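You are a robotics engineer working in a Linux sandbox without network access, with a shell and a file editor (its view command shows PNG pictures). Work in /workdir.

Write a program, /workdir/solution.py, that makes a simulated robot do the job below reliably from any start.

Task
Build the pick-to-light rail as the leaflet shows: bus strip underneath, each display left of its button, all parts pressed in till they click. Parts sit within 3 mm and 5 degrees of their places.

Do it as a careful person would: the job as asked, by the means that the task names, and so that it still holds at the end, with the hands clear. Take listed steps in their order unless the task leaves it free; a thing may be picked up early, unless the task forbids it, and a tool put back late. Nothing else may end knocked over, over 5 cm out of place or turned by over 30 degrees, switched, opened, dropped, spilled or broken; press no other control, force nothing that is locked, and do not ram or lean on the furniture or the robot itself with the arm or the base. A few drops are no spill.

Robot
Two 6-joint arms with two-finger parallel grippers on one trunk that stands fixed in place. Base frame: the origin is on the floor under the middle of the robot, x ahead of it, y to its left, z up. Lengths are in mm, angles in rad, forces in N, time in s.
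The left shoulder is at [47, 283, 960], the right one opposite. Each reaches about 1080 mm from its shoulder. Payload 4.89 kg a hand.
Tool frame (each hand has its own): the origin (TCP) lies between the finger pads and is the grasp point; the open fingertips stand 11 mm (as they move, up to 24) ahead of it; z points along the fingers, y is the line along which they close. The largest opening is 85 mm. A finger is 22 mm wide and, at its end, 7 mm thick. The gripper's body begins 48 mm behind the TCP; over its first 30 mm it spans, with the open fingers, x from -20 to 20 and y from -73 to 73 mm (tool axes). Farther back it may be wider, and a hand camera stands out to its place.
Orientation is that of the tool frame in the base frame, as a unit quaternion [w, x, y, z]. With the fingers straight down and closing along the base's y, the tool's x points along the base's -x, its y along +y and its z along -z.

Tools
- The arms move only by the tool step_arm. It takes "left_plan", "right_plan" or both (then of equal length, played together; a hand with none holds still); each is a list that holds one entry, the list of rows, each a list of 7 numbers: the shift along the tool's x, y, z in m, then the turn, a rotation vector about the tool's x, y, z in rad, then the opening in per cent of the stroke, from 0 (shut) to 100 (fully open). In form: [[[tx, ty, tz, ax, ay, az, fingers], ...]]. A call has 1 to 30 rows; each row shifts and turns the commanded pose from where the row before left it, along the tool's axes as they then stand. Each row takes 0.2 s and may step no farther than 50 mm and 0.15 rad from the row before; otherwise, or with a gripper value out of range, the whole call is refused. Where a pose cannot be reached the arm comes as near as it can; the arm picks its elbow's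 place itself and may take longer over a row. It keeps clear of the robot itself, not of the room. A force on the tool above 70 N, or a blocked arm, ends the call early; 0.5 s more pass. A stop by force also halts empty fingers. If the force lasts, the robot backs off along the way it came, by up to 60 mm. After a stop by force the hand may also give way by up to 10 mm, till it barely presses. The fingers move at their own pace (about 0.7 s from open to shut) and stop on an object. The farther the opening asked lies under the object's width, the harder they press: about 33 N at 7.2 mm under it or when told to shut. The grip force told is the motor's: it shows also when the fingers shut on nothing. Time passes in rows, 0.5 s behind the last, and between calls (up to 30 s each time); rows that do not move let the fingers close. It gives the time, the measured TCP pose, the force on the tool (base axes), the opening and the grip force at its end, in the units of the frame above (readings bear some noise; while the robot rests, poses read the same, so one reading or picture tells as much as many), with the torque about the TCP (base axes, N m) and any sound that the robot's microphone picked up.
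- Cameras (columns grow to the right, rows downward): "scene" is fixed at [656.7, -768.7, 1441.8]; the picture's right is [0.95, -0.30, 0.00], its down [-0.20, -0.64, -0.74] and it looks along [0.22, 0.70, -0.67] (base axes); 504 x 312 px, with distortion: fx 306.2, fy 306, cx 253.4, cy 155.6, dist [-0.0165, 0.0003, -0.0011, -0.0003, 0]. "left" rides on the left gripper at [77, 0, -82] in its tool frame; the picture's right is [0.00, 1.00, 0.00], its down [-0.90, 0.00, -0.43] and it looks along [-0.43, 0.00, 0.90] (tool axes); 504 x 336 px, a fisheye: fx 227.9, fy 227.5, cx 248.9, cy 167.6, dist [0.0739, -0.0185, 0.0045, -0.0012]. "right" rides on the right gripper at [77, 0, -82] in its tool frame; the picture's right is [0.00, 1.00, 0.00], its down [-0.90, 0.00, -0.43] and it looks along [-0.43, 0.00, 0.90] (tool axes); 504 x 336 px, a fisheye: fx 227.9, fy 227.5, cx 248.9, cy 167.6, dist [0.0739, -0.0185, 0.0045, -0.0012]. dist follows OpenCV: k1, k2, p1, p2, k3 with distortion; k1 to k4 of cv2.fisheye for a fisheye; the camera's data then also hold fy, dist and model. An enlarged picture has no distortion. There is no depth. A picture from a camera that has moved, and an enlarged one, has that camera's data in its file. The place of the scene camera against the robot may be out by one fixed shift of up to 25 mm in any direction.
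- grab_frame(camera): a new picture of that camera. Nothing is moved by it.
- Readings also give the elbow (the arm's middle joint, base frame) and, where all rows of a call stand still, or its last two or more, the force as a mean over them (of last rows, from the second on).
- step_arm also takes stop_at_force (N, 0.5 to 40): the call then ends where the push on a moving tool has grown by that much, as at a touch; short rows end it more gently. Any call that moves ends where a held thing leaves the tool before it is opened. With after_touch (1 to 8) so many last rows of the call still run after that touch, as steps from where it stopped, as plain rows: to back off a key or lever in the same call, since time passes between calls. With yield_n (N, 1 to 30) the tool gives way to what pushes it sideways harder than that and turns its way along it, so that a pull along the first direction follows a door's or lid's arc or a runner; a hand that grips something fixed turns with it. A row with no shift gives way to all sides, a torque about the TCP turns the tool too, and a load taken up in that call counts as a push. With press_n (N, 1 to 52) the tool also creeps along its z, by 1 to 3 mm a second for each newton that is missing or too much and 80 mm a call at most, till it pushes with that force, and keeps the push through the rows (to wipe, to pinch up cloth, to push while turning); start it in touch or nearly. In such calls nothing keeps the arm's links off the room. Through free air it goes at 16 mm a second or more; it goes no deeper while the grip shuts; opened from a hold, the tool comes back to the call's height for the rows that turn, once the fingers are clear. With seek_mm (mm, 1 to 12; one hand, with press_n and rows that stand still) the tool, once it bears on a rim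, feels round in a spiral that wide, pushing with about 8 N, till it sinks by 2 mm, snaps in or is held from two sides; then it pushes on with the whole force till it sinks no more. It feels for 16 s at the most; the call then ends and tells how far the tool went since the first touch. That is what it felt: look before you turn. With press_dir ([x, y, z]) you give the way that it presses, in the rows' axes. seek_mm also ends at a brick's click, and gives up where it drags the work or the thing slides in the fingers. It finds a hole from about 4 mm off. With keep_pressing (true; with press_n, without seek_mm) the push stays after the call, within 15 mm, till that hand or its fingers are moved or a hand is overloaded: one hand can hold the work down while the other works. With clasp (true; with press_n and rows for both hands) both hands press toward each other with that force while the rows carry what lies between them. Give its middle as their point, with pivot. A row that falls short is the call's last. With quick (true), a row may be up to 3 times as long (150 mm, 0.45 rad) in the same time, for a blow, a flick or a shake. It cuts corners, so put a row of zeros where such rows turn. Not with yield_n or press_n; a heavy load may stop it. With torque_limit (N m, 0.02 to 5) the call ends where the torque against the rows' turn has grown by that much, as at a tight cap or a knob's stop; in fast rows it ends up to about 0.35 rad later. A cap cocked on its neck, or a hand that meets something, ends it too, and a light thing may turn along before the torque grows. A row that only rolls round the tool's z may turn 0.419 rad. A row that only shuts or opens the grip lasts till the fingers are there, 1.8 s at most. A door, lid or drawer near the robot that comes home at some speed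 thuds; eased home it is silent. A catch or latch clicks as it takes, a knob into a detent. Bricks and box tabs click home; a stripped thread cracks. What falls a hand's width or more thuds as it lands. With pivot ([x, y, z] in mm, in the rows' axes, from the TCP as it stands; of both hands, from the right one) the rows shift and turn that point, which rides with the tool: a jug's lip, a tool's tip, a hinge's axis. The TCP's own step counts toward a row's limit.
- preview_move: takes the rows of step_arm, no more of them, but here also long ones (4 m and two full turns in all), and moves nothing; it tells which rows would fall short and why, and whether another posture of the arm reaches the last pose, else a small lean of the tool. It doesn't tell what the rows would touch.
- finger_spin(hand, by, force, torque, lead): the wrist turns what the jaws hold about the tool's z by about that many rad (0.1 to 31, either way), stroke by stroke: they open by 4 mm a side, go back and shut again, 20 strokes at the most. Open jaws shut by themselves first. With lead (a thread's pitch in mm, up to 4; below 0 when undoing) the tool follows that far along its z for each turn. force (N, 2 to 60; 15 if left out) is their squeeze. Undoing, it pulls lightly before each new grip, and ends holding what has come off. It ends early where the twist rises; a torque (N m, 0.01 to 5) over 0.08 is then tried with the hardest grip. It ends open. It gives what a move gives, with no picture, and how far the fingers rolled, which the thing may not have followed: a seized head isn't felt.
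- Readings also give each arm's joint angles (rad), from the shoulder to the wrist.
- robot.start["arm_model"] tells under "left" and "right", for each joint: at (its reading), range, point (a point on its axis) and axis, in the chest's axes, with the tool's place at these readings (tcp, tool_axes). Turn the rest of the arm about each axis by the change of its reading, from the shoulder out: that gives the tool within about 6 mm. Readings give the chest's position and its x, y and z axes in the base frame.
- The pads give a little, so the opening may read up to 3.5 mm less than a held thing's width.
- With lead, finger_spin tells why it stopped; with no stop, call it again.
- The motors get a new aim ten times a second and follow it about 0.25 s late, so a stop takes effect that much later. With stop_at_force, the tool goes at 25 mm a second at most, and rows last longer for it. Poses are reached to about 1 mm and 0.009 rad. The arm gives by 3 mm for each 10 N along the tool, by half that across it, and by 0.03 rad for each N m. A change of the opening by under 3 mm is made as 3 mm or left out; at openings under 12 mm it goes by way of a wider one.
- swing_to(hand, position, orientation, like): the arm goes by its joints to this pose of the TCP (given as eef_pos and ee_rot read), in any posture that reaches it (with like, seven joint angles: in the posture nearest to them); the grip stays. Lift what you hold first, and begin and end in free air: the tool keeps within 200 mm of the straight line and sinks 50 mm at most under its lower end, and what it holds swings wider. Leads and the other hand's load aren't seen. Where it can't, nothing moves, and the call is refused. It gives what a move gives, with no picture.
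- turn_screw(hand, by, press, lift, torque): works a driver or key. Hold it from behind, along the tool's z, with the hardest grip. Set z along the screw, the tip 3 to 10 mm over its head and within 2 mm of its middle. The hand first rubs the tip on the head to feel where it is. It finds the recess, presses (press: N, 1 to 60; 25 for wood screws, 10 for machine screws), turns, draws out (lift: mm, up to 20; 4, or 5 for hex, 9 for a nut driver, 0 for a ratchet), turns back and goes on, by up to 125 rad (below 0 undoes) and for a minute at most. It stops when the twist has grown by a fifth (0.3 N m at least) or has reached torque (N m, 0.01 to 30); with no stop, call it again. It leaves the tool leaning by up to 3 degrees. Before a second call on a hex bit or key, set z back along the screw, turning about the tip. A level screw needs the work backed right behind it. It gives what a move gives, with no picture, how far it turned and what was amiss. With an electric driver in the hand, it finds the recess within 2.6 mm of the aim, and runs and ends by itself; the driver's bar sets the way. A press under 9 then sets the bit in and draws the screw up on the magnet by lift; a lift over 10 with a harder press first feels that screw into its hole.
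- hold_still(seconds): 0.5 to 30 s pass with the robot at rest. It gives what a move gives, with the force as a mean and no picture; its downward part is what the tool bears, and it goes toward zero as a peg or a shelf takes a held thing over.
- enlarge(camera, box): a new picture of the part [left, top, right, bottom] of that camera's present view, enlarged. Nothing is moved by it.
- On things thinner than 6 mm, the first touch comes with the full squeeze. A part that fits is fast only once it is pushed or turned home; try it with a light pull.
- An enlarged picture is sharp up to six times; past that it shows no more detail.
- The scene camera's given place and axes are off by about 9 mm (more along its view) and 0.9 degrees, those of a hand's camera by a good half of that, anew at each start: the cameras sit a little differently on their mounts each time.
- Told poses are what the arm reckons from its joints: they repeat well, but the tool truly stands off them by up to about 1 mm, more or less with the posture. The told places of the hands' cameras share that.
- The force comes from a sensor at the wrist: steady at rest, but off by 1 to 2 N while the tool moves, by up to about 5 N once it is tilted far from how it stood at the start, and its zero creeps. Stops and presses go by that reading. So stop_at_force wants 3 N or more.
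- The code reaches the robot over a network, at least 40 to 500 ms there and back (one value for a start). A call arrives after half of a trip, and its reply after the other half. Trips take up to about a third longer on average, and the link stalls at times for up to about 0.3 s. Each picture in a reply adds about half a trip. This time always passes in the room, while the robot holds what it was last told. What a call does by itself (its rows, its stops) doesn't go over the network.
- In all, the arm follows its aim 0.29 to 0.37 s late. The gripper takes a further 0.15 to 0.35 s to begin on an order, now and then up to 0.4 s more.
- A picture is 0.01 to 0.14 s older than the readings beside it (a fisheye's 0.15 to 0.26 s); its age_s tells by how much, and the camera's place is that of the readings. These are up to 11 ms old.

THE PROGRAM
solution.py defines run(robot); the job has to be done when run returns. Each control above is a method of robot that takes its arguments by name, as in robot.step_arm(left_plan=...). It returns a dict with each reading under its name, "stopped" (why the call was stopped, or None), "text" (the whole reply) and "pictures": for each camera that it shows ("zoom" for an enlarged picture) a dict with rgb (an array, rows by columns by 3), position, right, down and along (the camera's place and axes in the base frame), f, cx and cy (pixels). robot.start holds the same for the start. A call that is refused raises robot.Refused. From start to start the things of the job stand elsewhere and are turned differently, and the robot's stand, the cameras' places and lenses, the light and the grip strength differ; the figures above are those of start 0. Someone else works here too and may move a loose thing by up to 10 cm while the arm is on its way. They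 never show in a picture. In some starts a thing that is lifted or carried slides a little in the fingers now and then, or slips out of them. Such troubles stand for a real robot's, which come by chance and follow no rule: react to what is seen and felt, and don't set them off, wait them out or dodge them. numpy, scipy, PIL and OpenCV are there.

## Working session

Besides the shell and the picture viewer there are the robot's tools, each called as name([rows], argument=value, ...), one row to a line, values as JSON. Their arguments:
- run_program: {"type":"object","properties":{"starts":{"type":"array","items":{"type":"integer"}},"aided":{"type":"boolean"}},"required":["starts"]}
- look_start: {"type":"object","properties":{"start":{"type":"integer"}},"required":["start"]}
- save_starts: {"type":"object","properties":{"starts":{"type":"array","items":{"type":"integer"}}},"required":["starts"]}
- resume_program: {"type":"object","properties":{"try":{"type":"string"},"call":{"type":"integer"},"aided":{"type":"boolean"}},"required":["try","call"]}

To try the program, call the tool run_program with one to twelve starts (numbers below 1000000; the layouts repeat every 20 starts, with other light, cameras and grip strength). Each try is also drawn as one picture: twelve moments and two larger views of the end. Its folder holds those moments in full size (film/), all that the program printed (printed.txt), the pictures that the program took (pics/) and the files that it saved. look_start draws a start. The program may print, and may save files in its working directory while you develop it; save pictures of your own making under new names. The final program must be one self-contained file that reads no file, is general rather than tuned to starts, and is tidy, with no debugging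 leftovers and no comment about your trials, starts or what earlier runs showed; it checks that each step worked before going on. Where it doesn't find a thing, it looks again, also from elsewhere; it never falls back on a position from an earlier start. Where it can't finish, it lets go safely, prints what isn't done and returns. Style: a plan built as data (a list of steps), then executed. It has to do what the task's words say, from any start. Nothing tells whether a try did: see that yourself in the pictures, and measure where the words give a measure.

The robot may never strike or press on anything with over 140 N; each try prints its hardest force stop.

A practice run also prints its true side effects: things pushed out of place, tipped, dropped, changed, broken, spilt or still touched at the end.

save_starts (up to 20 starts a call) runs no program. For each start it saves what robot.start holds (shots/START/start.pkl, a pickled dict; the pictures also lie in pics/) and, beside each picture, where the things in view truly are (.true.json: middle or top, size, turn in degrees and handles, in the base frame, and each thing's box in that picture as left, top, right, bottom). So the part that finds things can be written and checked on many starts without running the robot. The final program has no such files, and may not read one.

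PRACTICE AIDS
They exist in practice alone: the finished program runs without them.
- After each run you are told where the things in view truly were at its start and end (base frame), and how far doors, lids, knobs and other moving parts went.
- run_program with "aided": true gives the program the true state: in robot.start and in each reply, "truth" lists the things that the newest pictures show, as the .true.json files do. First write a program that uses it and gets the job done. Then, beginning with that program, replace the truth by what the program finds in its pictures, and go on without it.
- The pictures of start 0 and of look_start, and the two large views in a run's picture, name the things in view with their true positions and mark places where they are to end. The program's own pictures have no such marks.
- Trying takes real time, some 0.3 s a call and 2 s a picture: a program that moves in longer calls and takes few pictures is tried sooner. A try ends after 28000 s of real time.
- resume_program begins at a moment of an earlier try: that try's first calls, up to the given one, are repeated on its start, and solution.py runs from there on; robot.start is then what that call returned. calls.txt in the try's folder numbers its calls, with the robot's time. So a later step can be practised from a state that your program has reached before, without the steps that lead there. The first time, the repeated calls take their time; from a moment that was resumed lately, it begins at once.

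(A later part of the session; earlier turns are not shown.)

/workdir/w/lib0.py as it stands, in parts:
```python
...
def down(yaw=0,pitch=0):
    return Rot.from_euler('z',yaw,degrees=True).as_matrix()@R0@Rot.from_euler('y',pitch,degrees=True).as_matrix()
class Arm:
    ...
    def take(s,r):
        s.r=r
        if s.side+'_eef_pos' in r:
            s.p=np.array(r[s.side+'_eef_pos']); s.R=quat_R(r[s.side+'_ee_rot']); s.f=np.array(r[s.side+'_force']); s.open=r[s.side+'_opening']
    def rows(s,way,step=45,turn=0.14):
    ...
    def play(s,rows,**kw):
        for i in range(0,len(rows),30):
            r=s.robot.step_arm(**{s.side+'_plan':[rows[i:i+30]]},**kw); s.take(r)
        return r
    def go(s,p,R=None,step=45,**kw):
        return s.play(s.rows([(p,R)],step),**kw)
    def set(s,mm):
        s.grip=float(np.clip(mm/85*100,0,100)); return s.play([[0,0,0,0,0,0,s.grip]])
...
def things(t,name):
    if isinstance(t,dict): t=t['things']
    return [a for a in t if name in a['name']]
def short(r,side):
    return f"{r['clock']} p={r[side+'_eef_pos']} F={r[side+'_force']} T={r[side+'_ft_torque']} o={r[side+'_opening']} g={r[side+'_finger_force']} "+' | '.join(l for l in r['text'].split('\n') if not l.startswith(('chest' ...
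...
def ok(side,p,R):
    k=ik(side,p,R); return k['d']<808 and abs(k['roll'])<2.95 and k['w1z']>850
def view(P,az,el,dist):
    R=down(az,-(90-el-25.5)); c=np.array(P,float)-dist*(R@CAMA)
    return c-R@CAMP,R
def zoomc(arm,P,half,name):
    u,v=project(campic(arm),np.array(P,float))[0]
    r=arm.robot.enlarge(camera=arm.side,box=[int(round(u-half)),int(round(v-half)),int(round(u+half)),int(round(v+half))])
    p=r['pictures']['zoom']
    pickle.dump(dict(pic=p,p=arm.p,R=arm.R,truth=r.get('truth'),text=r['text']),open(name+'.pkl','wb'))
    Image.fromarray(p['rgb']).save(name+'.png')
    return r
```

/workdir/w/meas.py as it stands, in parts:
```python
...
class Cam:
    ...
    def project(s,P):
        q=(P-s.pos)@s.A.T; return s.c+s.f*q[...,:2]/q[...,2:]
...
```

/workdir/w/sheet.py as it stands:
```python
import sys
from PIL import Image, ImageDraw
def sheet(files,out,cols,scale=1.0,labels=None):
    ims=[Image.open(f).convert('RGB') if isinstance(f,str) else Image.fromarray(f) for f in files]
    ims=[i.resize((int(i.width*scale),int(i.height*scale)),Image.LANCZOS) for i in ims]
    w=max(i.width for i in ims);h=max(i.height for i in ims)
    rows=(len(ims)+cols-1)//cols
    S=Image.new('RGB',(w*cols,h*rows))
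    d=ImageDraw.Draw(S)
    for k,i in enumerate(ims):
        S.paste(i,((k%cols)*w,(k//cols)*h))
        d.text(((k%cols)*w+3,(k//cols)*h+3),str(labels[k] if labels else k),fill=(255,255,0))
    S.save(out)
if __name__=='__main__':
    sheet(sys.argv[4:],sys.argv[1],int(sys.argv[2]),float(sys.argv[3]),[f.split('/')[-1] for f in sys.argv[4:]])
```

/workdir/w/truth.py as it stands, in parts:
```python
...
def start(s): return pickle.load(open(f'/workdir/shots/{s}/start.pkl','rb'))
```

View /workdir/w/a.png

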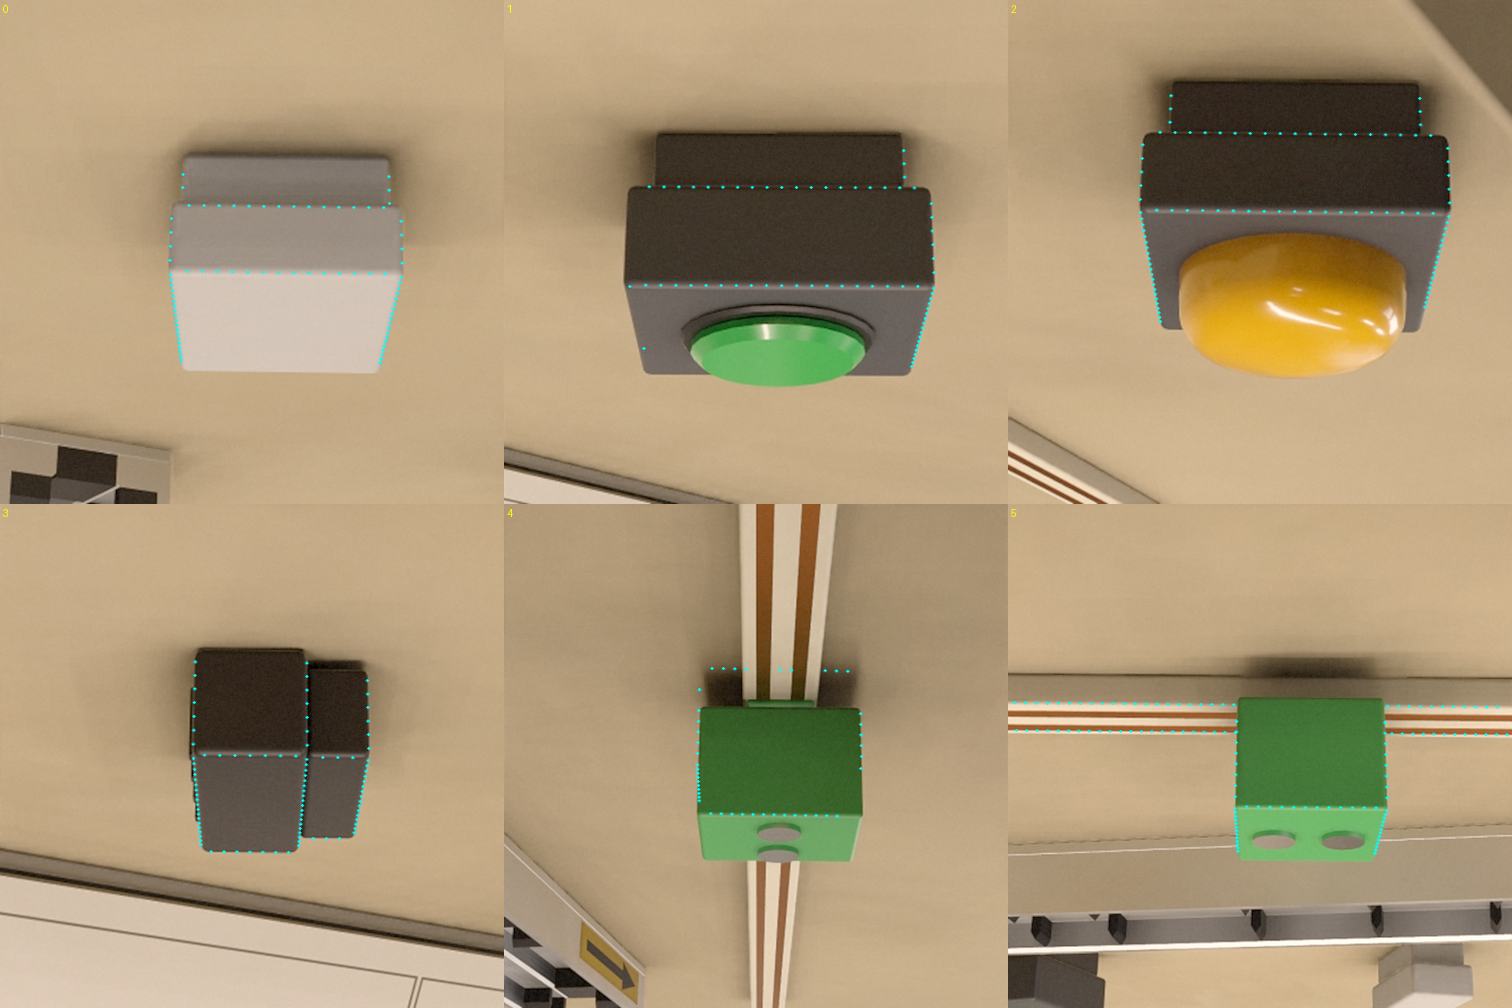

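```bash
cd /workdir; cat > w/e1.py <<'E'
def run(robot):
    T=robot.start['truth']
    A={'left':Arm(robot,'left'),'right':Arm(robot,'right')}
    park={'left':[450,550,1050],'right':[450,-550,1050]}
    A['right'].go(park['right'])
    L=A['left']
    tgt=np.array([700,450,800.]); R=down(80)
    def err(): return np.round(L.p-tgt,1),np.round(np.degrees(Rot.from_matrix(L.R@R.T).as_rotvec()),2)
    L.go(tgt,R); print('go',*err())
    L.take(robot.hold_still(seconds=0.5)); print('hold',*err())
    for i in range(2):
        L.play([[0,0,0,0,0,0,100]]); print('zero',*err())
    for i in range(4):
        L.go(tgt,R); print('again',*err())
    for d in (.3,.3,.3,.3,-.3,-.3,-.3,-.3,1,-1,10,-10):
        p=L.p; L.play([[d/1000,0,0,0,0,0,100]]); print('step',d,np.round(L.R.T@(L.p-p),1),*err())
    for d in (10,-10,10,-10):
        p=L.p; L.play([[0,0,d/3000,0,0,0,100]]*3); print('stepz',d,np.round(L.R.T@(L.p-p),1),*err())
    for o in (85,70,55,38,20,0):
        L.set(o); L.go([700,450,772],R)
        r=L.go([700,450,745],R,step=2,stop_at_force=4); print(o,short(r,'left'))
        r=robot.hold_still(seconds=0.5); L.take(r); print('   ',r['left_eef_pos'],r['left_force'])
        L.go([700,450,790],R)
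        r=robot.enlarge(camera='left',box=[130,140,370,335]); pickle.dump(dict(pic=r['pictures']['zoom'],p=L.p,R=L.R,o=L.open),open(f'f{o}.pkl','wb')); Image.fromarray(r['pictures']['zoom']['rgb']).save(f'f{o}.png')
    L.set(85)
    ch=np.array(things(T,'channel')[0]['centre']); n=0
    for side in('left','right'):
      L=A[side]; s=1 if side=='left' else -1
      for y,az,el,dist in [(200,0,75,190),(100,0,75,190),(0,0,70,190),(-100,-20,65,190),(-200,-30,60,200),(190,-90,55,170),(190,90,80,170),(60,-90,80,170),(60,90,80,170),(-50,-90,70,170),(150,130,85,200),(150,-130,85,200),(150,0,50,300)]:
        P=ch+[0,y*s,0]; p,R=view(P,az*s,el,dist)
        if not ok(side,p,R): print('no',y,az); continue
        L.play(L.rows([([*L.p[:2],880],None),([*p[:2],880],down(az*s/2) if L.R[:,0]@R[:,0]<0 else R),(p,R)])+[[0,0,0,0,0,0,100]]*2)
        zoomc(L,P,70,f'c{side}{n:02d}'); n+=1
      L.play(L.rows([([*L.p[:2],950],None),(park[side],down())]))
E
cat w/lib0.py w/e1.py > solution.py
```

```text
(no output)
```

run_program(starts=[19], aided=true)

```text
start 19: the program ran to its end; ended at 209 s after 109 calls; force stops 0; side effects: none; picture: runs/008_start19/film.png
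truly, at the start (base frame, mm): light rail channel middle [813.0, 50.0, 749.0], turned -90.0 degrees; bus strip middle [724.0, 129.0, 754.0], turned 81.0 degrees; rail end cap middle [647.0, -182.0, 748.0], turned 26.0 degrees; long display module middle [827.0, -337.0, 751.0], turned 39.0 degrees; narrow blank cover middle [915.0, 92.0, 749.0], turned 68.0 degrees; short display module middle [889.0, 508.0, 751.0], turned 45.0 degrees; wide blank cover middle [924.0, -367.0, 749.0], turned -44.0 degrees; button module middle [893.0, -33.0, 751.0], turned -74.0 degrees; narrow blank cover middle [970.0, -68.0, 749.0], turned 67.0 degrees; short display module middle [945.0, -228.0, 751.0], turned -153.0 degrees; wide blank cover middle [787.0, 421.0, 749.0], turned -150.0 degrees; button module middle [927.0, 350.0, 751.0], turned -135.0 degrees; bay lamp middle [619.0, 179.0, 757.0], turned -119.0 degrees; rail end cap middle [988.0, 168.0, 748.0], turned 118.0 degrees
truly, at the end (base frame, mm): light rail channel middle [813.0, 50.0, 749.0], turned -90.0 degrees; bus strip middle [724.0, 129.0, 754.0], turned 81.0 degrees; rail end cap middle [647.0, -182.0, 748.0], turned 26.0 degrees; long display module middle [827.0, -337.0, 751.0], turned 39.0 degrees; narrow blank cover middle [915.0, 92.0, 749.0], turned 68.0 degrees; short display module middle [889.0, 508.0, 751.0], turned 45.0 degrees; wide blank cover middle [924.0, -367.0, 749.0], turned -44.0 degrees; button module middle [893.0, -33.0, 751.0], turned -74.0 degrees; narrow blank cover middle [970.0, -68.0, 749.0], turned 67.0 degrees; short display module middle [945.0, -228.0, 751.0], turned -153.0 degrees; wide blank cover middle [787.0, 421.0, 749.0], turned -150.0 degrees; button module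 middle [927.0, 350.0, 751.0], turned -135.0 degrees; bay lamp middle [619.0, 179.0, 757.0], turned -119.0 degrees; rail end cap middle [988.0, 168.0, 748.0], turned 118.0 degrees
on the tool changed by as much as was asked; the commanded pose now lies on the row's line, as far along as the tool got
    [700.2, 450.2, 750.7] [0.1, 0.3, 0.6]
70 47.8 p=[700.4, 450.1, 756.1] F=[-0.5, 0.3, 0.5] T=[-0.07, -0.08, 0.01] o=70.6 g=0.4 stopped in row 11 (left hand): the force on the tool changed by as much as was asked; the commanded pose now lies on the row's line, as far along as the tool got STOP=stopped in row 11 (left hand): the force on the tool changed by as much as was asked; the commanded pose now lies on the row's line, as far along as the tool got
    [700.4, 450.1, 756.1] [-0.8, 0.1, 0.2]
55 56.3 p=[700.8, 450.2, 759.7] F=[0.0, 0.2, 1.3] T=[-0.03, 0.01, 0.0] o=55.1 g=0.0 stopped in row 9 (left hand): the force on the tool changed by as much as was asked; the commanded pose now lies on the row's line, as far along as the tool got STOP=stopped in row 9 (left hand): the force on the tool changed by as much as was asked; the commanded pose now lies on the row's line, as far along as the tool got
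    [700.8, 450.1, 759.7] [-0.1, 0.0, 0.9]
38 64.3 p=[700.1, 450.9, 762.7] F=[-0.8, 0.2, 0.5] T=[-0.04, -0.09, 0.01] o=38.5 g=0.1 stopped in row 7 (left hand): the force on the tool changed by as much as was asked; the commanded pose now lies on the row's line, as far along as the tool got STOP=stopped in row 7 (left hand): the force on the tool changed by as much as was asked; the commanded pose now lies on the row's line, as far along as the tool got
    [700.1, 450.9, 762.7] [-0.7, 0.1, 0.5]
20 72.3 p=[700.4, 450.7, 764.0] F=[-0.4, 0.9, 0.6] T=[-0.13, -0.05, 0.01] o=20.5 g=0.0 stopped in row 6 (left hand): the force on the tool changed by as much as was asked; the commanded pose now lies on the row's line, as far along as the tool got STOP=stopped in row 6 (left hand): the force on the tool changed by as much as was asked; the commanded pose now lies on the row's line, as far along as the tool got
    [700.4, 450.7, 764.0] [-0.8, 0.4, 0.5]
0 80.6 p=[699.8, 449.9, 763.8] F=[-1.0, 0.2, 0.7] T=[-0.01, -0.15, 0.01] o=0.0 g=32.0 stopped in row 7 (left hand): the force on the tool changed by as much as was asked; the commanded pose now lies on the row's line, as far along as the tool got STOP=stopped in row 7 (left hand): the force on the tool changed by as much as was asked; the commanded pose now lies on the row's line, as far along as the tool got
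    [699.8, 449.8, 763.8] [-0.8, 0.2, 0.5]
no -200 -30
no 0 0
no -100 -20
no -200 -30
no -50 -90
```

```bash
cd /workdir/runs/008_start19; head -26 printed.txt | cut -c1-130; python3 ../../w/sheet.py ../../w/a.png 3 1 f85.png f55.png f38.png f0.png cleft05.png cleft06.png; ls
```

```text
go [-0.6  0.3  0.7] [-0.06  0.25  0.1 ]
hold [-0.5  0.6  0.4] [0.01 0.16 0.02]
zero [-0.5  0.6  0.4] [0.01 0.16 0.02]
zero [-0.5  0.6  0.4] [0.01 0.16 0.02]
again [ 0.1 -0.2 -0.7] [0.01 0.16 0.02]
again [0.  0.  0.2] [-0.34 -0.13  0.02]
again [ 0.  -0.2  0.2] [ 0.4  -0.12  0.02]
again [ 0.1 -0.1  0.2] [-0.34 -0.13  0.02]
step 0.3 [-0.1  0.  -0. ] [0.1 0.  0.2] [-0.34 -0.13  0.02]
step 0.3 [-0.   0.   0.1] [0.1 0.  0.1] [-0.34 -0.13  0.02]
step 0.3 [1.  0.6 0. ] [-0.7 -0.9  0.1] [-0.34 -0.13  0.02]
step 0.3 [-0.   0.   0.1] [-0.7 -0.9  0. ] [-0.34 -0.13  0.02]
step -0.3 [0. 0. 0.] [-0.7 -0.9  0. ] [-0.34 -0.13  0.02]
step -0.3 [0. 0. 0.] [-0.7 -0.9  0. ] [-0.34 -0.13  0.02]
step -0.3 [-1.  -0.5 -0.1] [0.  0.  0.1] [-0.34 -0.13  0.02]
step -0.3 [0. 0. 0.] [0.  0.  0.1] [-0.34 -0.13  0.02]
step 1 [1.1 0.4 0. ] [-0.6 -1.   0.1] [-0.34 -0.13  0.02]
step -1 [-1.2 -0.2 -0. ] [-0.2  0.1  0.1] [-0.34 -0.13  0.02]
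step 10 [10.2 -0.6  0.1] [ -1.4 -10.    0. ] [-0.18 -0.15 -0.14]
step -10 [-10.3   0.6  -0.3] [-0.2  0.2  0.2] [-0.34 -0.13  0.02]
stepz 10 [-0.  -0.5 10. ] [ 0.3  0.1 -9.8] [-0.34 -0.13  0.02]
stepz -10 [ 0.2  0.6 -9.7] [-0.3  0.1 -0.1] [-0.34 -0.13  0.02]
stepz 10 [-0.1 -0.4  9.5] [ 0.1  0.1 -9.6] [-0.34 -0.13  0.02]
stepz -10 [ 0.2  0.2 -9.7] [-0.2  0.   0.1] [-0.34 -0.13  0.02]
85 39.0 p=[700.1, 450.2, 750.7] F=[0.1, 0.2, 1.4] T=[-0.07, 0.01, 0.02] o=85.3 g=0.3 stopped in row 14 (left hand): the force on t
    [700.2, 450.2, 750.7] [0.1, 0.3, 0.6]
calls.txt
cleft00.pkl
cleft00.png
cleft01.pkl
cleft01.png
cleft02.pkl
cleft02.png
cleft03.pkl
cleft03.png
cleft04.pkl
cleft04.png
cleft05.pkl
cleft05.png
cleft06.pkl
cleft06.png
cleft07.pkl
cleft07.png
cleft08.pkl
cleft08.png
cleft09.pkl
cleft09.png
cleft10.pkl
cleft10.png
cleft11.pkl
cleft11.png
cright12.pkl
cright12.png
cright13.pkl
cright13.png
cright14.pkl
cright14.png
cright15.pkl
cright15.png
cright16.pkl
cright16.png
cright17.pkl
cright17.png
cright18.pkl
cright18.png
cright19.pkl
cright19.png
cright20.pkl
cright20.png
f0.pkl
f0.png
f20.pkl
f20.png
f38.pkl
f38.png
f55.pkl
f55.png
f70.pkl
f70.png
f85.pkl
f85.png
film
film.png
pics
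printed.txt
solution.py
```

View /workdir/w/a.png

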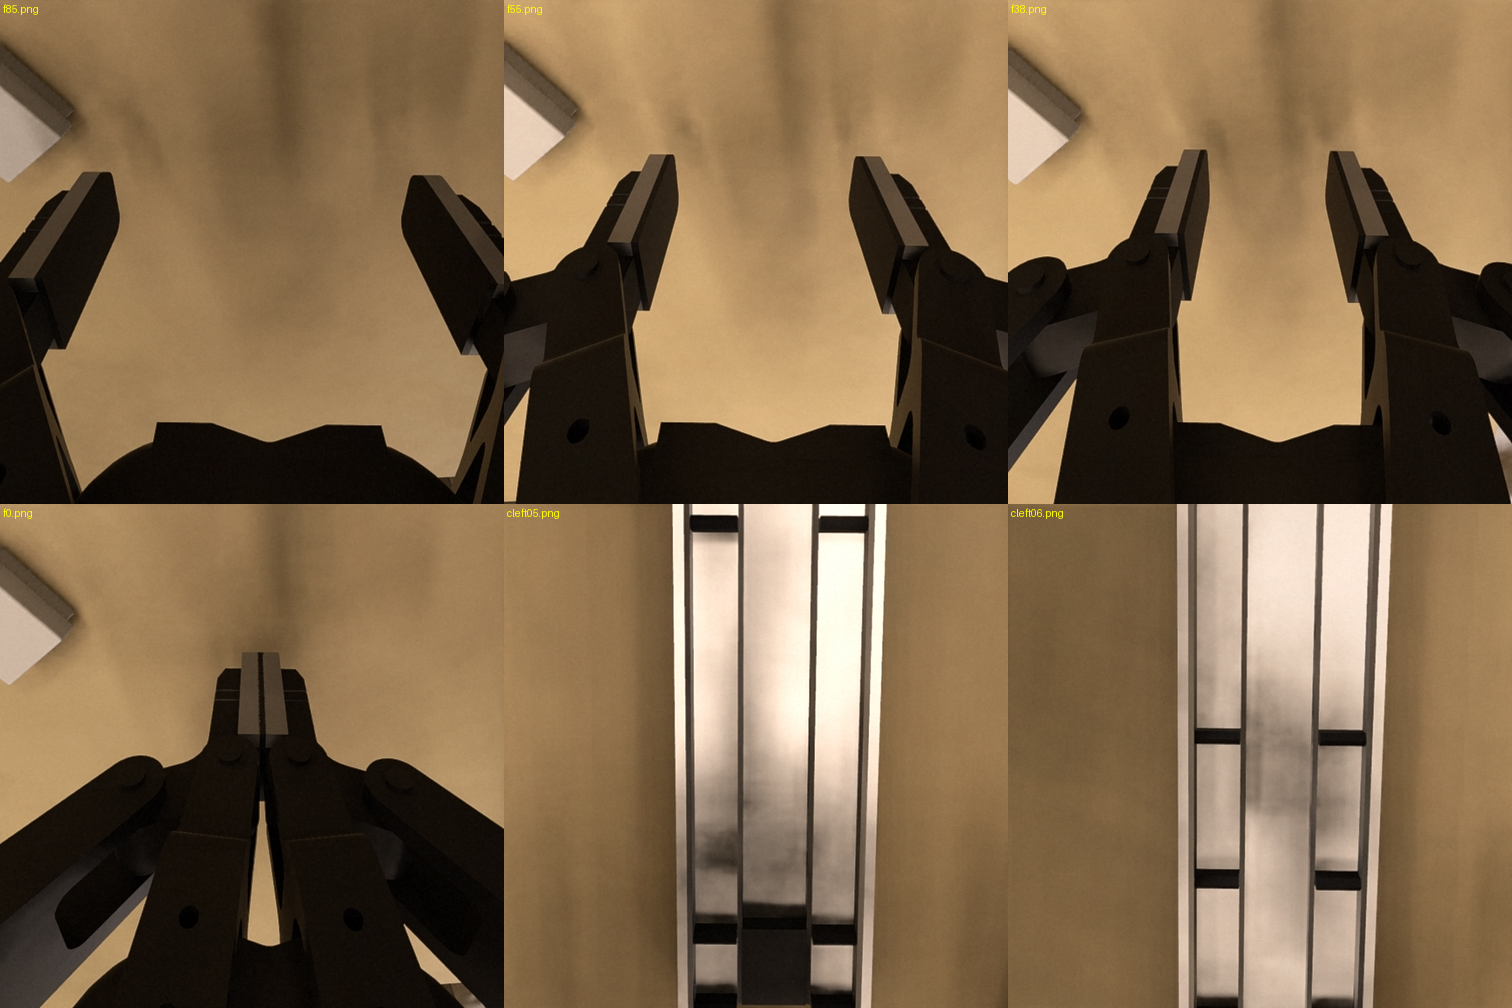

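```bash
cd /workdir; cat > w/e1.py <<'E'
def run(robot):
    L=Arm(robot,'left'); Arm(robot,'right').go([450,-550,1050])
    tgt=np.array([813,200,800.]); R=down(-90)
    L.play(L.rows([(tgt,R)])+[[0,0,0,0,0,0,100]]*2)
    log=[]; cmd=np.zeros(6); rng=np.random.default_rng(0)
    def do(tag,rows,pic=False):
        nonlocal cmd
        rr=[[*(np.array(r[:3])/1000),*np.radians(r[3:6]),100] for r in rows]
        r=L.play([list(map(float,x)) for x in rr]); cmd=cmd+np.sum(rows,0)
        z=robot.enlarge(camera='left',box=[209,100,289,180])['pictures']['zoom'] if pic else None
        log.append((tag,cmd.copy(),L.p,L.R,r['left_joint angles'],z))
    Z=[0]*6
    do('zero',[Z],True)
    for ax in(0,1,2):
        for s in [.25]*6+[-.25]*6:
            v=[0]*6; v[ax]=s; do(f'small{ax}',[v,Z],ax==0)
    for ax in(3,4,5):
        for s in [.1]*6+[-.1]*6:
            v=[0]*6; v[ax]=s; do(f'rot{ax}',[v,Z],ax==5)
    for i in range(12):
        t=np.r_[rng.uniform(-1,1,2),0,0,0,0]-cmd
        do('hop',[t+[0,0,-3,0,0,0],[0,0,3,0,0,0],Z])
    for i in range(12):
        t=np.r_[rng.uniform(-1,1,2),0,0,0,0]-cmd
        do('slow',[t+[0,0,-6,0,0,0]]+[[0,0,1,0,0,0]]*6+[Z])
    for i in range(8):
        t=np.r_[rng.uniform(-1,1,2),0,0,0,0]-cmd
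        do('far',[t+[20,20,-20,3,3,3],[0,0,0,-3,-3,-3],[-20,-20,20,0,0,0],Z])
    pickle.dump((log,tgt,R),open('log.pkl','wb'))
E
cat w/lib0.py w/e1.py > solution.py
```

```text
(no output)
```

run_program(starts=[19], aided=true)

```text
start 19: the program ran to its end; ended at 179 s after 132 calls; force stops 0; side effects: none; picture: runs/009_start19/film.png
truly, at the start (base frame, mm): light rail channel middle [813.0, 50.0, 749.0], turned -90.0 degrees; bus strip middle [724.0, 129.0, 754.0], turned 81.0 degrees; rail end cap middle [647.0, -182.0, 748.0], turned 26.0 degrees; long display module middle [827.0, -337.0, 751.0], turned 39.0 degrees; narrow blank cover middle [915.0, 92.0, 749.0], turned 68.0 degrees; short display module middle [889.0, 508.0, 751.0], turned 45.0 degrees; wide blank cover middle [924.0, -367.0, 749.0], turned -44.0 degrees; button module middle [893.0, -33.0, 751.0], turned -74.0 degrees; narrow blank cover middle [970.0, -68.0, 749.0], turned 67.0 degrees; short display module middle [945.0, -228.0, 751.0], turned -153.0 degrees; wide blank cover middle [787.0, 421.0, 749.0], turned -150.0 degrees; button module middle [927.0, 350.0, 751.0], turned -135.0 degrees; bay lamp middle [619.0, 179.0, 757.0], turned -119.0 degrees; rail end cap middle [988.0, 168.0, 748.0], turned 118.0 degrees
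truly, at the end (base frame, mm): light rail channel middle [813.0, 50.0, 749.0], turned -90.0 degrees; bus strip middle [724.0, 129.0, 754.0], turned 81.0 degrees; rail end cap middle [647.0, -182.0, 748.0], turned 26.0 degrees; long display module middle [827.0, -337.0, 751.0], turned 39.0 degrees; narrow blank cover middle [915.0, 92.0, 749.0], turned 68.0 degrees; short display module middle [889.0, 508.0, 751.0], turned 45.0 degrees; wide blank cover middle [924.0, -367.0, 749.0], turned -44.0 degrees; button module middle [893.0, -33.0, 751.0], turned -74.0 degrees; narrow blank cover middle [970.0, -68.0, 749.0], turned 67.0 degrees; short display module middle [945.0, -228.0, 751.0], turned -153.0 degrees; wide blank cover middle [787.0, 421.0, 749.0], turned -150.0 degrees; button module middle [927.0, 350.0, 751.0], turned -135.0 degrees; bay lamp middle [619.0, 179.0, 757.0], turned -119.0 degrees; rail end cap middle [988.0, 168.0, 748.0], turned 118.0 degrees; leaflet middle [1165.0, 294.0, 873.0], turned -91.0 degrees
```

```bash
cd /workdir; cat > w/t.py <<'E'
from meas import *
log,tgt,R=pickle.load(open(sorted(glob.glob('/workdir/runs/*/log.pkl'))[-1],'rb'))
np.set_printoptions(precision=2,suppress=True,linewidth=200,sign=' ',floatmode='fixed')
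z0=log[0][5]; g=lambda z:cv2.cvtColor(z['rgb'],cv2.COLOR_RGB2GRAY).astype(np.float32)
for tag,cmd,p,Q,j,z in log:
    e=np.r_[R.T@(p-tgt),np.degrees(Rot.from_matrix(R.T@Q).as_rotvec())]
    s=''
    if z is not None:
        c=Cam(z); c0=Cam(z0); W=np.eye(2,3,dtype=np.float32)
        cv2.findTransformECC(g(z0),g(z),W,cv2.MOTION_EUCLIDEAN)
        P=c0.pos+c0.A[2]*(c0.pos[2]-752)/-c0.A[2,2]; u0=c0.project(P)
        s=f" img {(W@np.r_[u0,1]-u0)*145/c.f} told {(c.project(P)-u0)*145/c.f}"
    print(tag,cmd[:3] if tag[:3]!='rot' else cmd[3:],e if tag[:3]!='sma' else e[:3],s) if tag[:3] in('rot','sma','zer') else print(tag,e-cmd)
E
cd w; python3 t.py
```

```text
zero [ 0.00  0.00  0.00] [ 0.50 -0.20  0.40  0.08 -0.24 -0.16]  img [ 0.00  0.00] told [ 0.00  0.00]
small0 [ 0.25  0.00  0.00] [ 0.50 -0.20  0.40]  img [ 0.00  0.01] told [ 0.00  0.00]
small0 [ 0.50  0.00  0.00] [ 0.50 -0.20  0.40]  img [-0.00  0.01] told [ 0.00  0.00]
small0 [ 0.75  0.00  0.00] [ 0.50 -0.20  0.40]  img [ 0.01  0.02] told [ 0.00  0.00]
small0 [ 1.00  0.00  0.00] [ 1.90 -0.30  0.60]  img [ 0.05  0.04] told [ 0.04  1.05]
small0 [ 1.25  0.00  0.00] [ 1.90 -0.20  0.60]  img [ 0.06  0.09] told [ 0.05  1.05]
small0 [ 1.50  0.00  0.00] [ 1.90 -0.30  0.70]  img [ 0.06  0.10] told [ 0.05  1.05]
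small0 [ 1.25  0.00  0.00] [ 1.90 -0.30  0.70]  img [ 0.06  0.09] told [ 0.05  1.05]
small0 [ 1.00  0.00  0.00] [ 1.90 -0.30  0.70]  img [ 0.06  0.09] told [ 0.05  1.05]
small0 [ 0.75  0.00  0.00] [ 1.90 -0.30  0.70]  img [ 0.06  0.09] told [ 0.05  1.05]
small0 [ 0.50  0.00  0.00] [ 0.30 -0.40  0.60]  img [ 0.05  0.12] told [ 0.25 -0.23]
small0 [ 0.25  0.00  0.00] [ 0.30 -0.40  0.60]  img [ 0.04  0.06] told [ 0.25 -0.23]
small0 [ 0.00  0.00  0.00] [ 0.30 -0.40  0.60]  img [ 0.03  0.05] told [ 0.15 -0.23]
small1 [ 0.00  0.25  0.00] [ 0.30 -0.40  0.60] 
small1 [ 0.00  0.50  0.00] [ 0.30 -0.40  0.60] 
small1 [ 0.00  0.75  0.00] [ 0.30 -0.40  0.60] 
small1 [ 0.00  1.00  0.00] [ 0.30 -0.40  0.60] 
small1 [ 0.00  1.25  0.00] [ 0.40  1.10  0.70] 
small1 [ 0.00  1.50  0.00] [ 0.40  1.10  0.70] 
small1 [ 0.00  1.25  0.00] [ 0.40  1.10  0.70] 
small1 [ 0.00  1.00  0.00] [ 0.40  1.10  0.70] 
small1 [ 0.00  0.75  0.00] [ 0.30 -0.50  0.80] 
small1 [ 0.00  0.50  0.00] [ 0.40 -0.50  0.80] 
small1 [ 0.00  0.25  0.00] [ 0.40 -0.50  0.80] 
small1 [ 0.00  0.00  0.00] [ 0.40 -0.50  0.80] 
small2 [ 0.00  0.00  0.25] [ 0.40 -0.50  0.80] 
small2 [ 0.00  0.00  0.50] [ 0.40 -0.50  0.80] 
small2 [ 0.00  0.00  0.75] [ 0.40 -0.50  0.80] 
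small2 [ 0.00  0.00  1.00] [ 0.40 -0.50  0.80] 
small2 [ 0.00  0.00  1.25] [ 0.60 -0.40  1.80] 
small2 [ 0.00  0.00  1.50] [ 0.60 -0.40  1.70] 
small2 [ 0.00  0.00  1.25] [ 0.60 -0.40  1.70] 
small2 [ 0.00  0.00  1.00] [ 0.60 -0.40  1.70] 
small2 [ 0.00  0.00  0.75] [ 0.40 -0.30  0.70] 
small2 [ 0.00  0.00  0.50] [ 0.40 -0.30  0.80] 
small2 [ 0.00  0.00  0.25] [ 0.40 -0.30  0.70] 
small2 [ 0.00  0.00  0.00] [ 0.40 -0.30  0.70] 
rot3 [ 0.10  0.00  0.00] [ 0.40 -0.30  0.80  0.08 -0.24 -0.16] 
rot3 [ 0.20  0.00  0.00] [ 0.40 -0.30  0.70  0.08 -0.24 -0.16] 
rot3 [ 0.30  0.00  0.00] [ 0.30 -0.20  0.70  0.41  0.08 -0.16] 
rot3 [ 0.40  0.00  0.00] [ 0.30 -0.20  0.70  0.41  0.08 -0.16] 
rot3 [ 0.50  0.00  0.00] [ 0.30 -0.20  0.70  0.41  0.08 -0.16] 
rot3 [ 0.60  0.00  0.00] [ 0.30 -0.20  0.70  0.41  0.08 -0.16] 
rot3 [ 0.50  0.00  0.00] [ 0.30 -0.20  0.70  0.41  0.08 -0.16] 
rot3 [ 0.40  0.00  0.00] [ 0.30 -0.20  0.70  0.41  0.08 -0.16] 
rot3 [ 0.30  0.00  0.00] [ 0.30 -0.20  0.70  0.41  0.08 -0.16] 
rot3 [ 0.20  0.00  0.00] [ 0.30 -0.20  0.70  0.41  0.08 -0.16] 
rot3 [ 0.10  0.00  0.00] [ 0.30 -0.20  0.70  0.41  0.08 -0.16] 
rot3 [ 0.00  0.00  0.00] [ 0.40 -0.40  0.80  0.08 -0.24 -0.08] 
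rot4 [ 0.00  0.10  0.00] [ 0.40 -0.30  0.70  0.08 -0.24 -0.08] 
rot4 [ 0.00  0.20  0.00] [ 0.30 -0.30  0.70  0.08  0.41 -0.16] 
rot4 [ 0.00  0.30  0.00] [ 0.20 -0.30  0.70  0.08  0.41 -0.16] 
rot4 [ 0.00  0.40  0.00] [ 0.20 -0.30  0.70  0.08  0.41 -0.16] 
rot4 [ 0.00  0.50  0.00] [ 0.20 -0.30  0.70  0.08  0.41 -0.16] 
rot4 [ 0.00  0.60  0.00] [ 0.30 -0.30  0.70  0.08  0.41 -0.16] 
rot4 [ 0.00  0.50  0.00] [ 0.20 -0.30  0.70  0.08  0.41 -0.16] 
rot4 [ 0.00  0.40  0.00] [ 0.30 -0.30  0.70  0.08  0.41 -0.16] 
rot4 [ 0.00  0.30  0.00] [ 0.20 -0.30  0.70  0.08  0.41 -0.16] 
rot4 [ 0.00  0.20  0.00] [ 0.20 -0.30  0.70  0.08  0.41 -0.16] 
rot4 [ 0.00  0.10  0.00] [ 0.20 -0.30  0.70  0.08  0.41 -0.16] 
rot4 [ 0.00  0.00  0.00] [ 0.30 -0.30  0.70  0.08 -0.24 -0.08] 
rot5 [ 0.00  0.00  0.10] [ 0.40 -0.30  0.70  0.08 -0.24 -0.08]  img [ 0.13  0.13] told [ 0.25 -0.23]
rot5 [ 0.00  0.00  0.20] [ 0.40 -0.30  0.70  0.08 -0.24 -0.08]  img [ 0.14  0.14] told [ 0.25 -0.23]
rot5 [ 0.00  0.00  0.30] [ 0.40 -0.30  0.70  0.08 -0.24 -0.08]  img [ 0.13  0.14] told [ 0.25 -0.23]
rot5 [ 0.00  0.00  0.40] [ 0.40 -0.30  0.80  0.16 -0.32  0.32]  img [ 0.01  0.27] told [ 0.29 -0.18]
rot5 [ 0.00  0.00  0.50] [ 0.40 -0.30  0.80  0.16 -0.32  0.32]  img [ 0.01  0.26] told [ 0.29 -0.23]
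rot5 [ 0.00  0.00  0.60] [ 0.40 -0.30  0.80  0.16 -0.32  0.32]  img [ 0.01  0.27] told [ 0.29 -0.23]
rot5 [ 0.00  0.00  0.50] [ 0.40 -0.30  0.80  0.16 -0.32  0.32]  img [ 0.01  0.26] told [ 0.29 -0.23]
rot5 [ 0.00  0.00  0.40] [ 0.40 -0.30  0.70  0.16 -0.32  0.32]  img [ 0.01  0.28] told [ 0.29 -0.18]
rot5 [ 0.00  0.00  0.30] [ 0.40 -0.30  0.80  0.16 -0.32  0.32]  img [-0.01  0.25] told [ 0.29 -0.23]
rot5 [ 0.00  0.00  0.20] [ 0.40 -0.30  0.80  0.16 -0.32  0.32]  img [ 0.01  0.27] told [ 0.29 -0.23]
rot5 [ 0.00  0.00  0.10] [ 0.40 -0.30  0.80  0.08 -0.24 -0.16]  img [ 0.16  0.17] told [ 0.25 -0.44]
rot5 [ 0.00  0.00  0.00] [ 0.40 -0.30  0.80  0.08 -0.24 -0.16]  img [ 0.16  0.17] told [ 0.35 -0.44]
hop [ 0.83 -0.74  0.70  0.08 -0.24 -0.16]
hop [ 0.52 -0.03  1.00  0.08 -0.24 -0.16]
hop [ 0.67 -0.13  0.20  0.08 -0.24 -0.16]
hop [ 0.09 -0.66  0.10  0.08 -0.24 -0.16]
hop [ 0.21 -0.97  0.10  0.08 -0.24 -0.16]
hop [ 0.47 -0.01 -0.30  0.08 -0.24 -0.16]
hop [ 0.49 -0.47  0.40  0.08 -0.24 -0.16]
hop [ 0.74 -0.65  0.40  0.08 -0.24 -0.16]
hop [ 0.37 -0.78  0.30  0.08 -0.24 -0.16]
hop [ 0.20 -0.45  0.30  0.08 -0.24 -0.16]
hop [ 0.64 -0.15  0.40  0.08 -0.24 -0.16]
hop [ 0.66 -0.99  0.40  0.08 -0.24 -0.16]
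slow [ 0.77 -0.37  0.70  0.08 -0.24 -0.16]
slow [ 0.71 -0.86  0.60  0.08 -0.24 -0.16]
slow [ 0.43 -0.90  0.40  0.08 -0.24 -0.16]
slow [ 0.42 -0.28  0.30  0.08 -0.24 -0.16]
slow [ 0.43 -0.54  0.20  0.08 -0.24 -0.16]
slow [ 0.45 -0.42  0.20  0.08 -0.24 -0.16]
slow [ 0.73 -0.28  0.00  0.08 -0.24 -0.16]
slow [ 0.53  0.08  0.10  0.08 -0.24 -0.16]
slow [ 0.46 -0.64  0.00  0.08 -0.24 -0.16]
slow [ 0.41 -0.48  0.00  0.08 -0.24 -0.16]
slow [ 0.22 -0.48  0.10  0.08 -0.24 -0.16]
slow [ 0.25 -0.35  0.10  0.08 -0.24 -0.16]
far [ 1.03 -0.77  0.30  0.08 -0.08 -0.16]
far [ 0.63 -0.78  0.60  0.08 -0.08  0.00]
far [ 0.75 -0.82  0.20  0.24  0.08 -0.08]
far [ 0.73 -0.50  0.10  0.16  0.00  0.00]
far [ 0.50 -0.99  0.50  0.16  0.00 -0.08]
far [ 0.94 -0.70  0.40  0.08  0.08  0.00]
far [ 0.79 -1.00  0.10 -0.08  0.08  0.00]
far [ 0.52 -0.96  0.80 -0.00  0.16 -0.16]
```

```bash
cd /workdir; cat > w/t.py <<'E'
from meas import *
from sheet import sheet
log,tgt,R=pickle.load(open(sorted(glob.glob('/workdir/runs/*/log.pkl'))[-1],'rb'))
np.set_printoptions(precision=3,suppress=True,linewidth=200,sign=' ',floatmode='fixed')
sheet([log[k][5]['rgb'] for k in(0,6,12)],'/workdir/w/a.png',3,0.7)
for k in(0,3,4,6,10,12): print(log[k][1][:3],log[k][2],np.array(log[k][4]),log[k][5]['position'],log[k][5]['along'],log[k][5]['cx'],log[k][5]['cy'])
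g=lambda z:cv2.cvtColor(z['rgb'],cv2.COLOR_RGB2GRAY).astype(np.float32)
for k in (3,4,6,10,12): print(k,cv2.phaseCorrelate(g(log[0][5]),g(log[k][5]),cv2.createHanningWindow((504,504),cv2.CV_32F)))
for l in log[-32:]: print(l[0],np.round(tgt+R@l[1][:3],2),l[2],np.array(l[4])) if l[0]=='slow' else 0
E
cd w; python3 t.py
```

```text
[ 0.000  0.000  0.000] [ 812.800  200.500  799.600] [ 0.110  0.883  0.000  1.189  2.072  1.566 -1.459] [ 812.900  277.100  880.100] [ 0.000 -0.435 -0.900] 251.1 426.6
[ 0.750  0.000  0.000] [ 812.800  200.500  799.600] [ 0.110  0.883  0.000  1.189  2.072  1.566 -1.459] [ 812.900  277.100  880.100] [ 0.000 -0.435 -0.900] 251.1 426.6
[ 1.000  0.000  0.000] [ 812.700  201.900  799.400] [ 0.108  0.883  0.000  1.190  2.072  1.566 -1.461] [ 812.900  278.300  880.200] [ 0.000 -0.435 -0.900] 251.1 426.6
[ 1.500  0.000  0.000] [ 812.700  201.900  799.300] [ 0.108  0.883  0.000  1.190  2.072  1.566 -1.461] [ 812.900  278.300  880.200] [ 0.000 -0.435 -0.900] 251.1 426.6
[ 0.500  0.000  0.000] [ 812.600  200.300  799.400] [ 0.110  0.883  0.000  1.189  2.072  1.566 -1.459] [ 812.700  276.900  880.200] [ 0.000 -0.435 -0.900] 251.1 426.6
[ 0.000  0.000  0.000] [ 812.600  200.300  799.400] [ 0.110  0.883  0.000  1.189  2.072  1.566 -1.459] [ 812.800  276.900  880.200] [ 0.000 -0.435 -0.900] 251.1 426.6
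3 ((0.026975914851647076, -0.019662448393091836), 0.5348609057255089)
4 ((0.5919158671870264, 16.115691882100492), 0.06307530737831257)
6 ((0.6151830348963188, 0.9682922680300976), 0.2569223830359988)
10 ((0.14014415649441503, -0.025554966409288227), 0.4677482396364212)
12 ((0.06126960192563047, 0.025725811273076715), 0.4895082712173462)
slow [ 812.770  200.230  800.000] [ 812.400  201.000  799.300] [ 0.110  0.883  0.000  1.190  2.072  1.566 -1.459]
slow [ 813.960  200.990  800.000] [ 813.100  201.700  799.400] [ 0.108  0.883  0.000  1.187  2.070  1.566 -1.461]
slow [ 813.300  200.370  800.000] [ 812.400  200.800  799.600] [ 0.110  0.883  0.000  1.189  2.072  1.566 -1.459]
slow [ 812.780  200.380  800.000] [ 812.500  200.800  799.700] [ 0.110  0.883  0.000  1.189  2.070  1.566 -1.459]
slow [ 813.440  199.270  800.000] [ 812.900  199.700  799.800] [ 0.112  0.883  0.000  1.185  2.070  1.566 -1.457]
slow [ 812.620  200.050  800.000] [ 812.200  200.500  799.800] [ 0.110  0.881  0.000  1.190  2.072  1.566 -1.459]
slow [ 813.780  199.970  800.000] [ 813.500  200.700  800.000] [ 0.110  0.885  0.000  1.185  2.068  1.566 -1.459]
slow [ 812.720  200.870  800.000] [ 812.800  201.400  799.900] [ 0.110  0.883  0.000  1.189  2.070  1.566 -1.461]
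slow [ 812.640  200.140  800.000] [ 812.000  200.600  800.000] [ 0.110  0.881  0.000  1.190  2.072  1.566 -1.459]
slow [ 812.680  200.190  800.000] [ 812.200  200.600  800.000] [ 0.110  0.881  0.000  1.190  2.070  1.566 -1.459]
slow [ 813.780  199.780  800.000] [ 813.300  200.000  799.900] [ 0.110  0.885  0.000  1.183  2.068  1.566 -1.459]
slow [ 813.250  199.450  800.000] [ 812.900  199.700  799.900] [ 0.112  0.883  0.000  1.185  2.068  1.566 -1.457]
```

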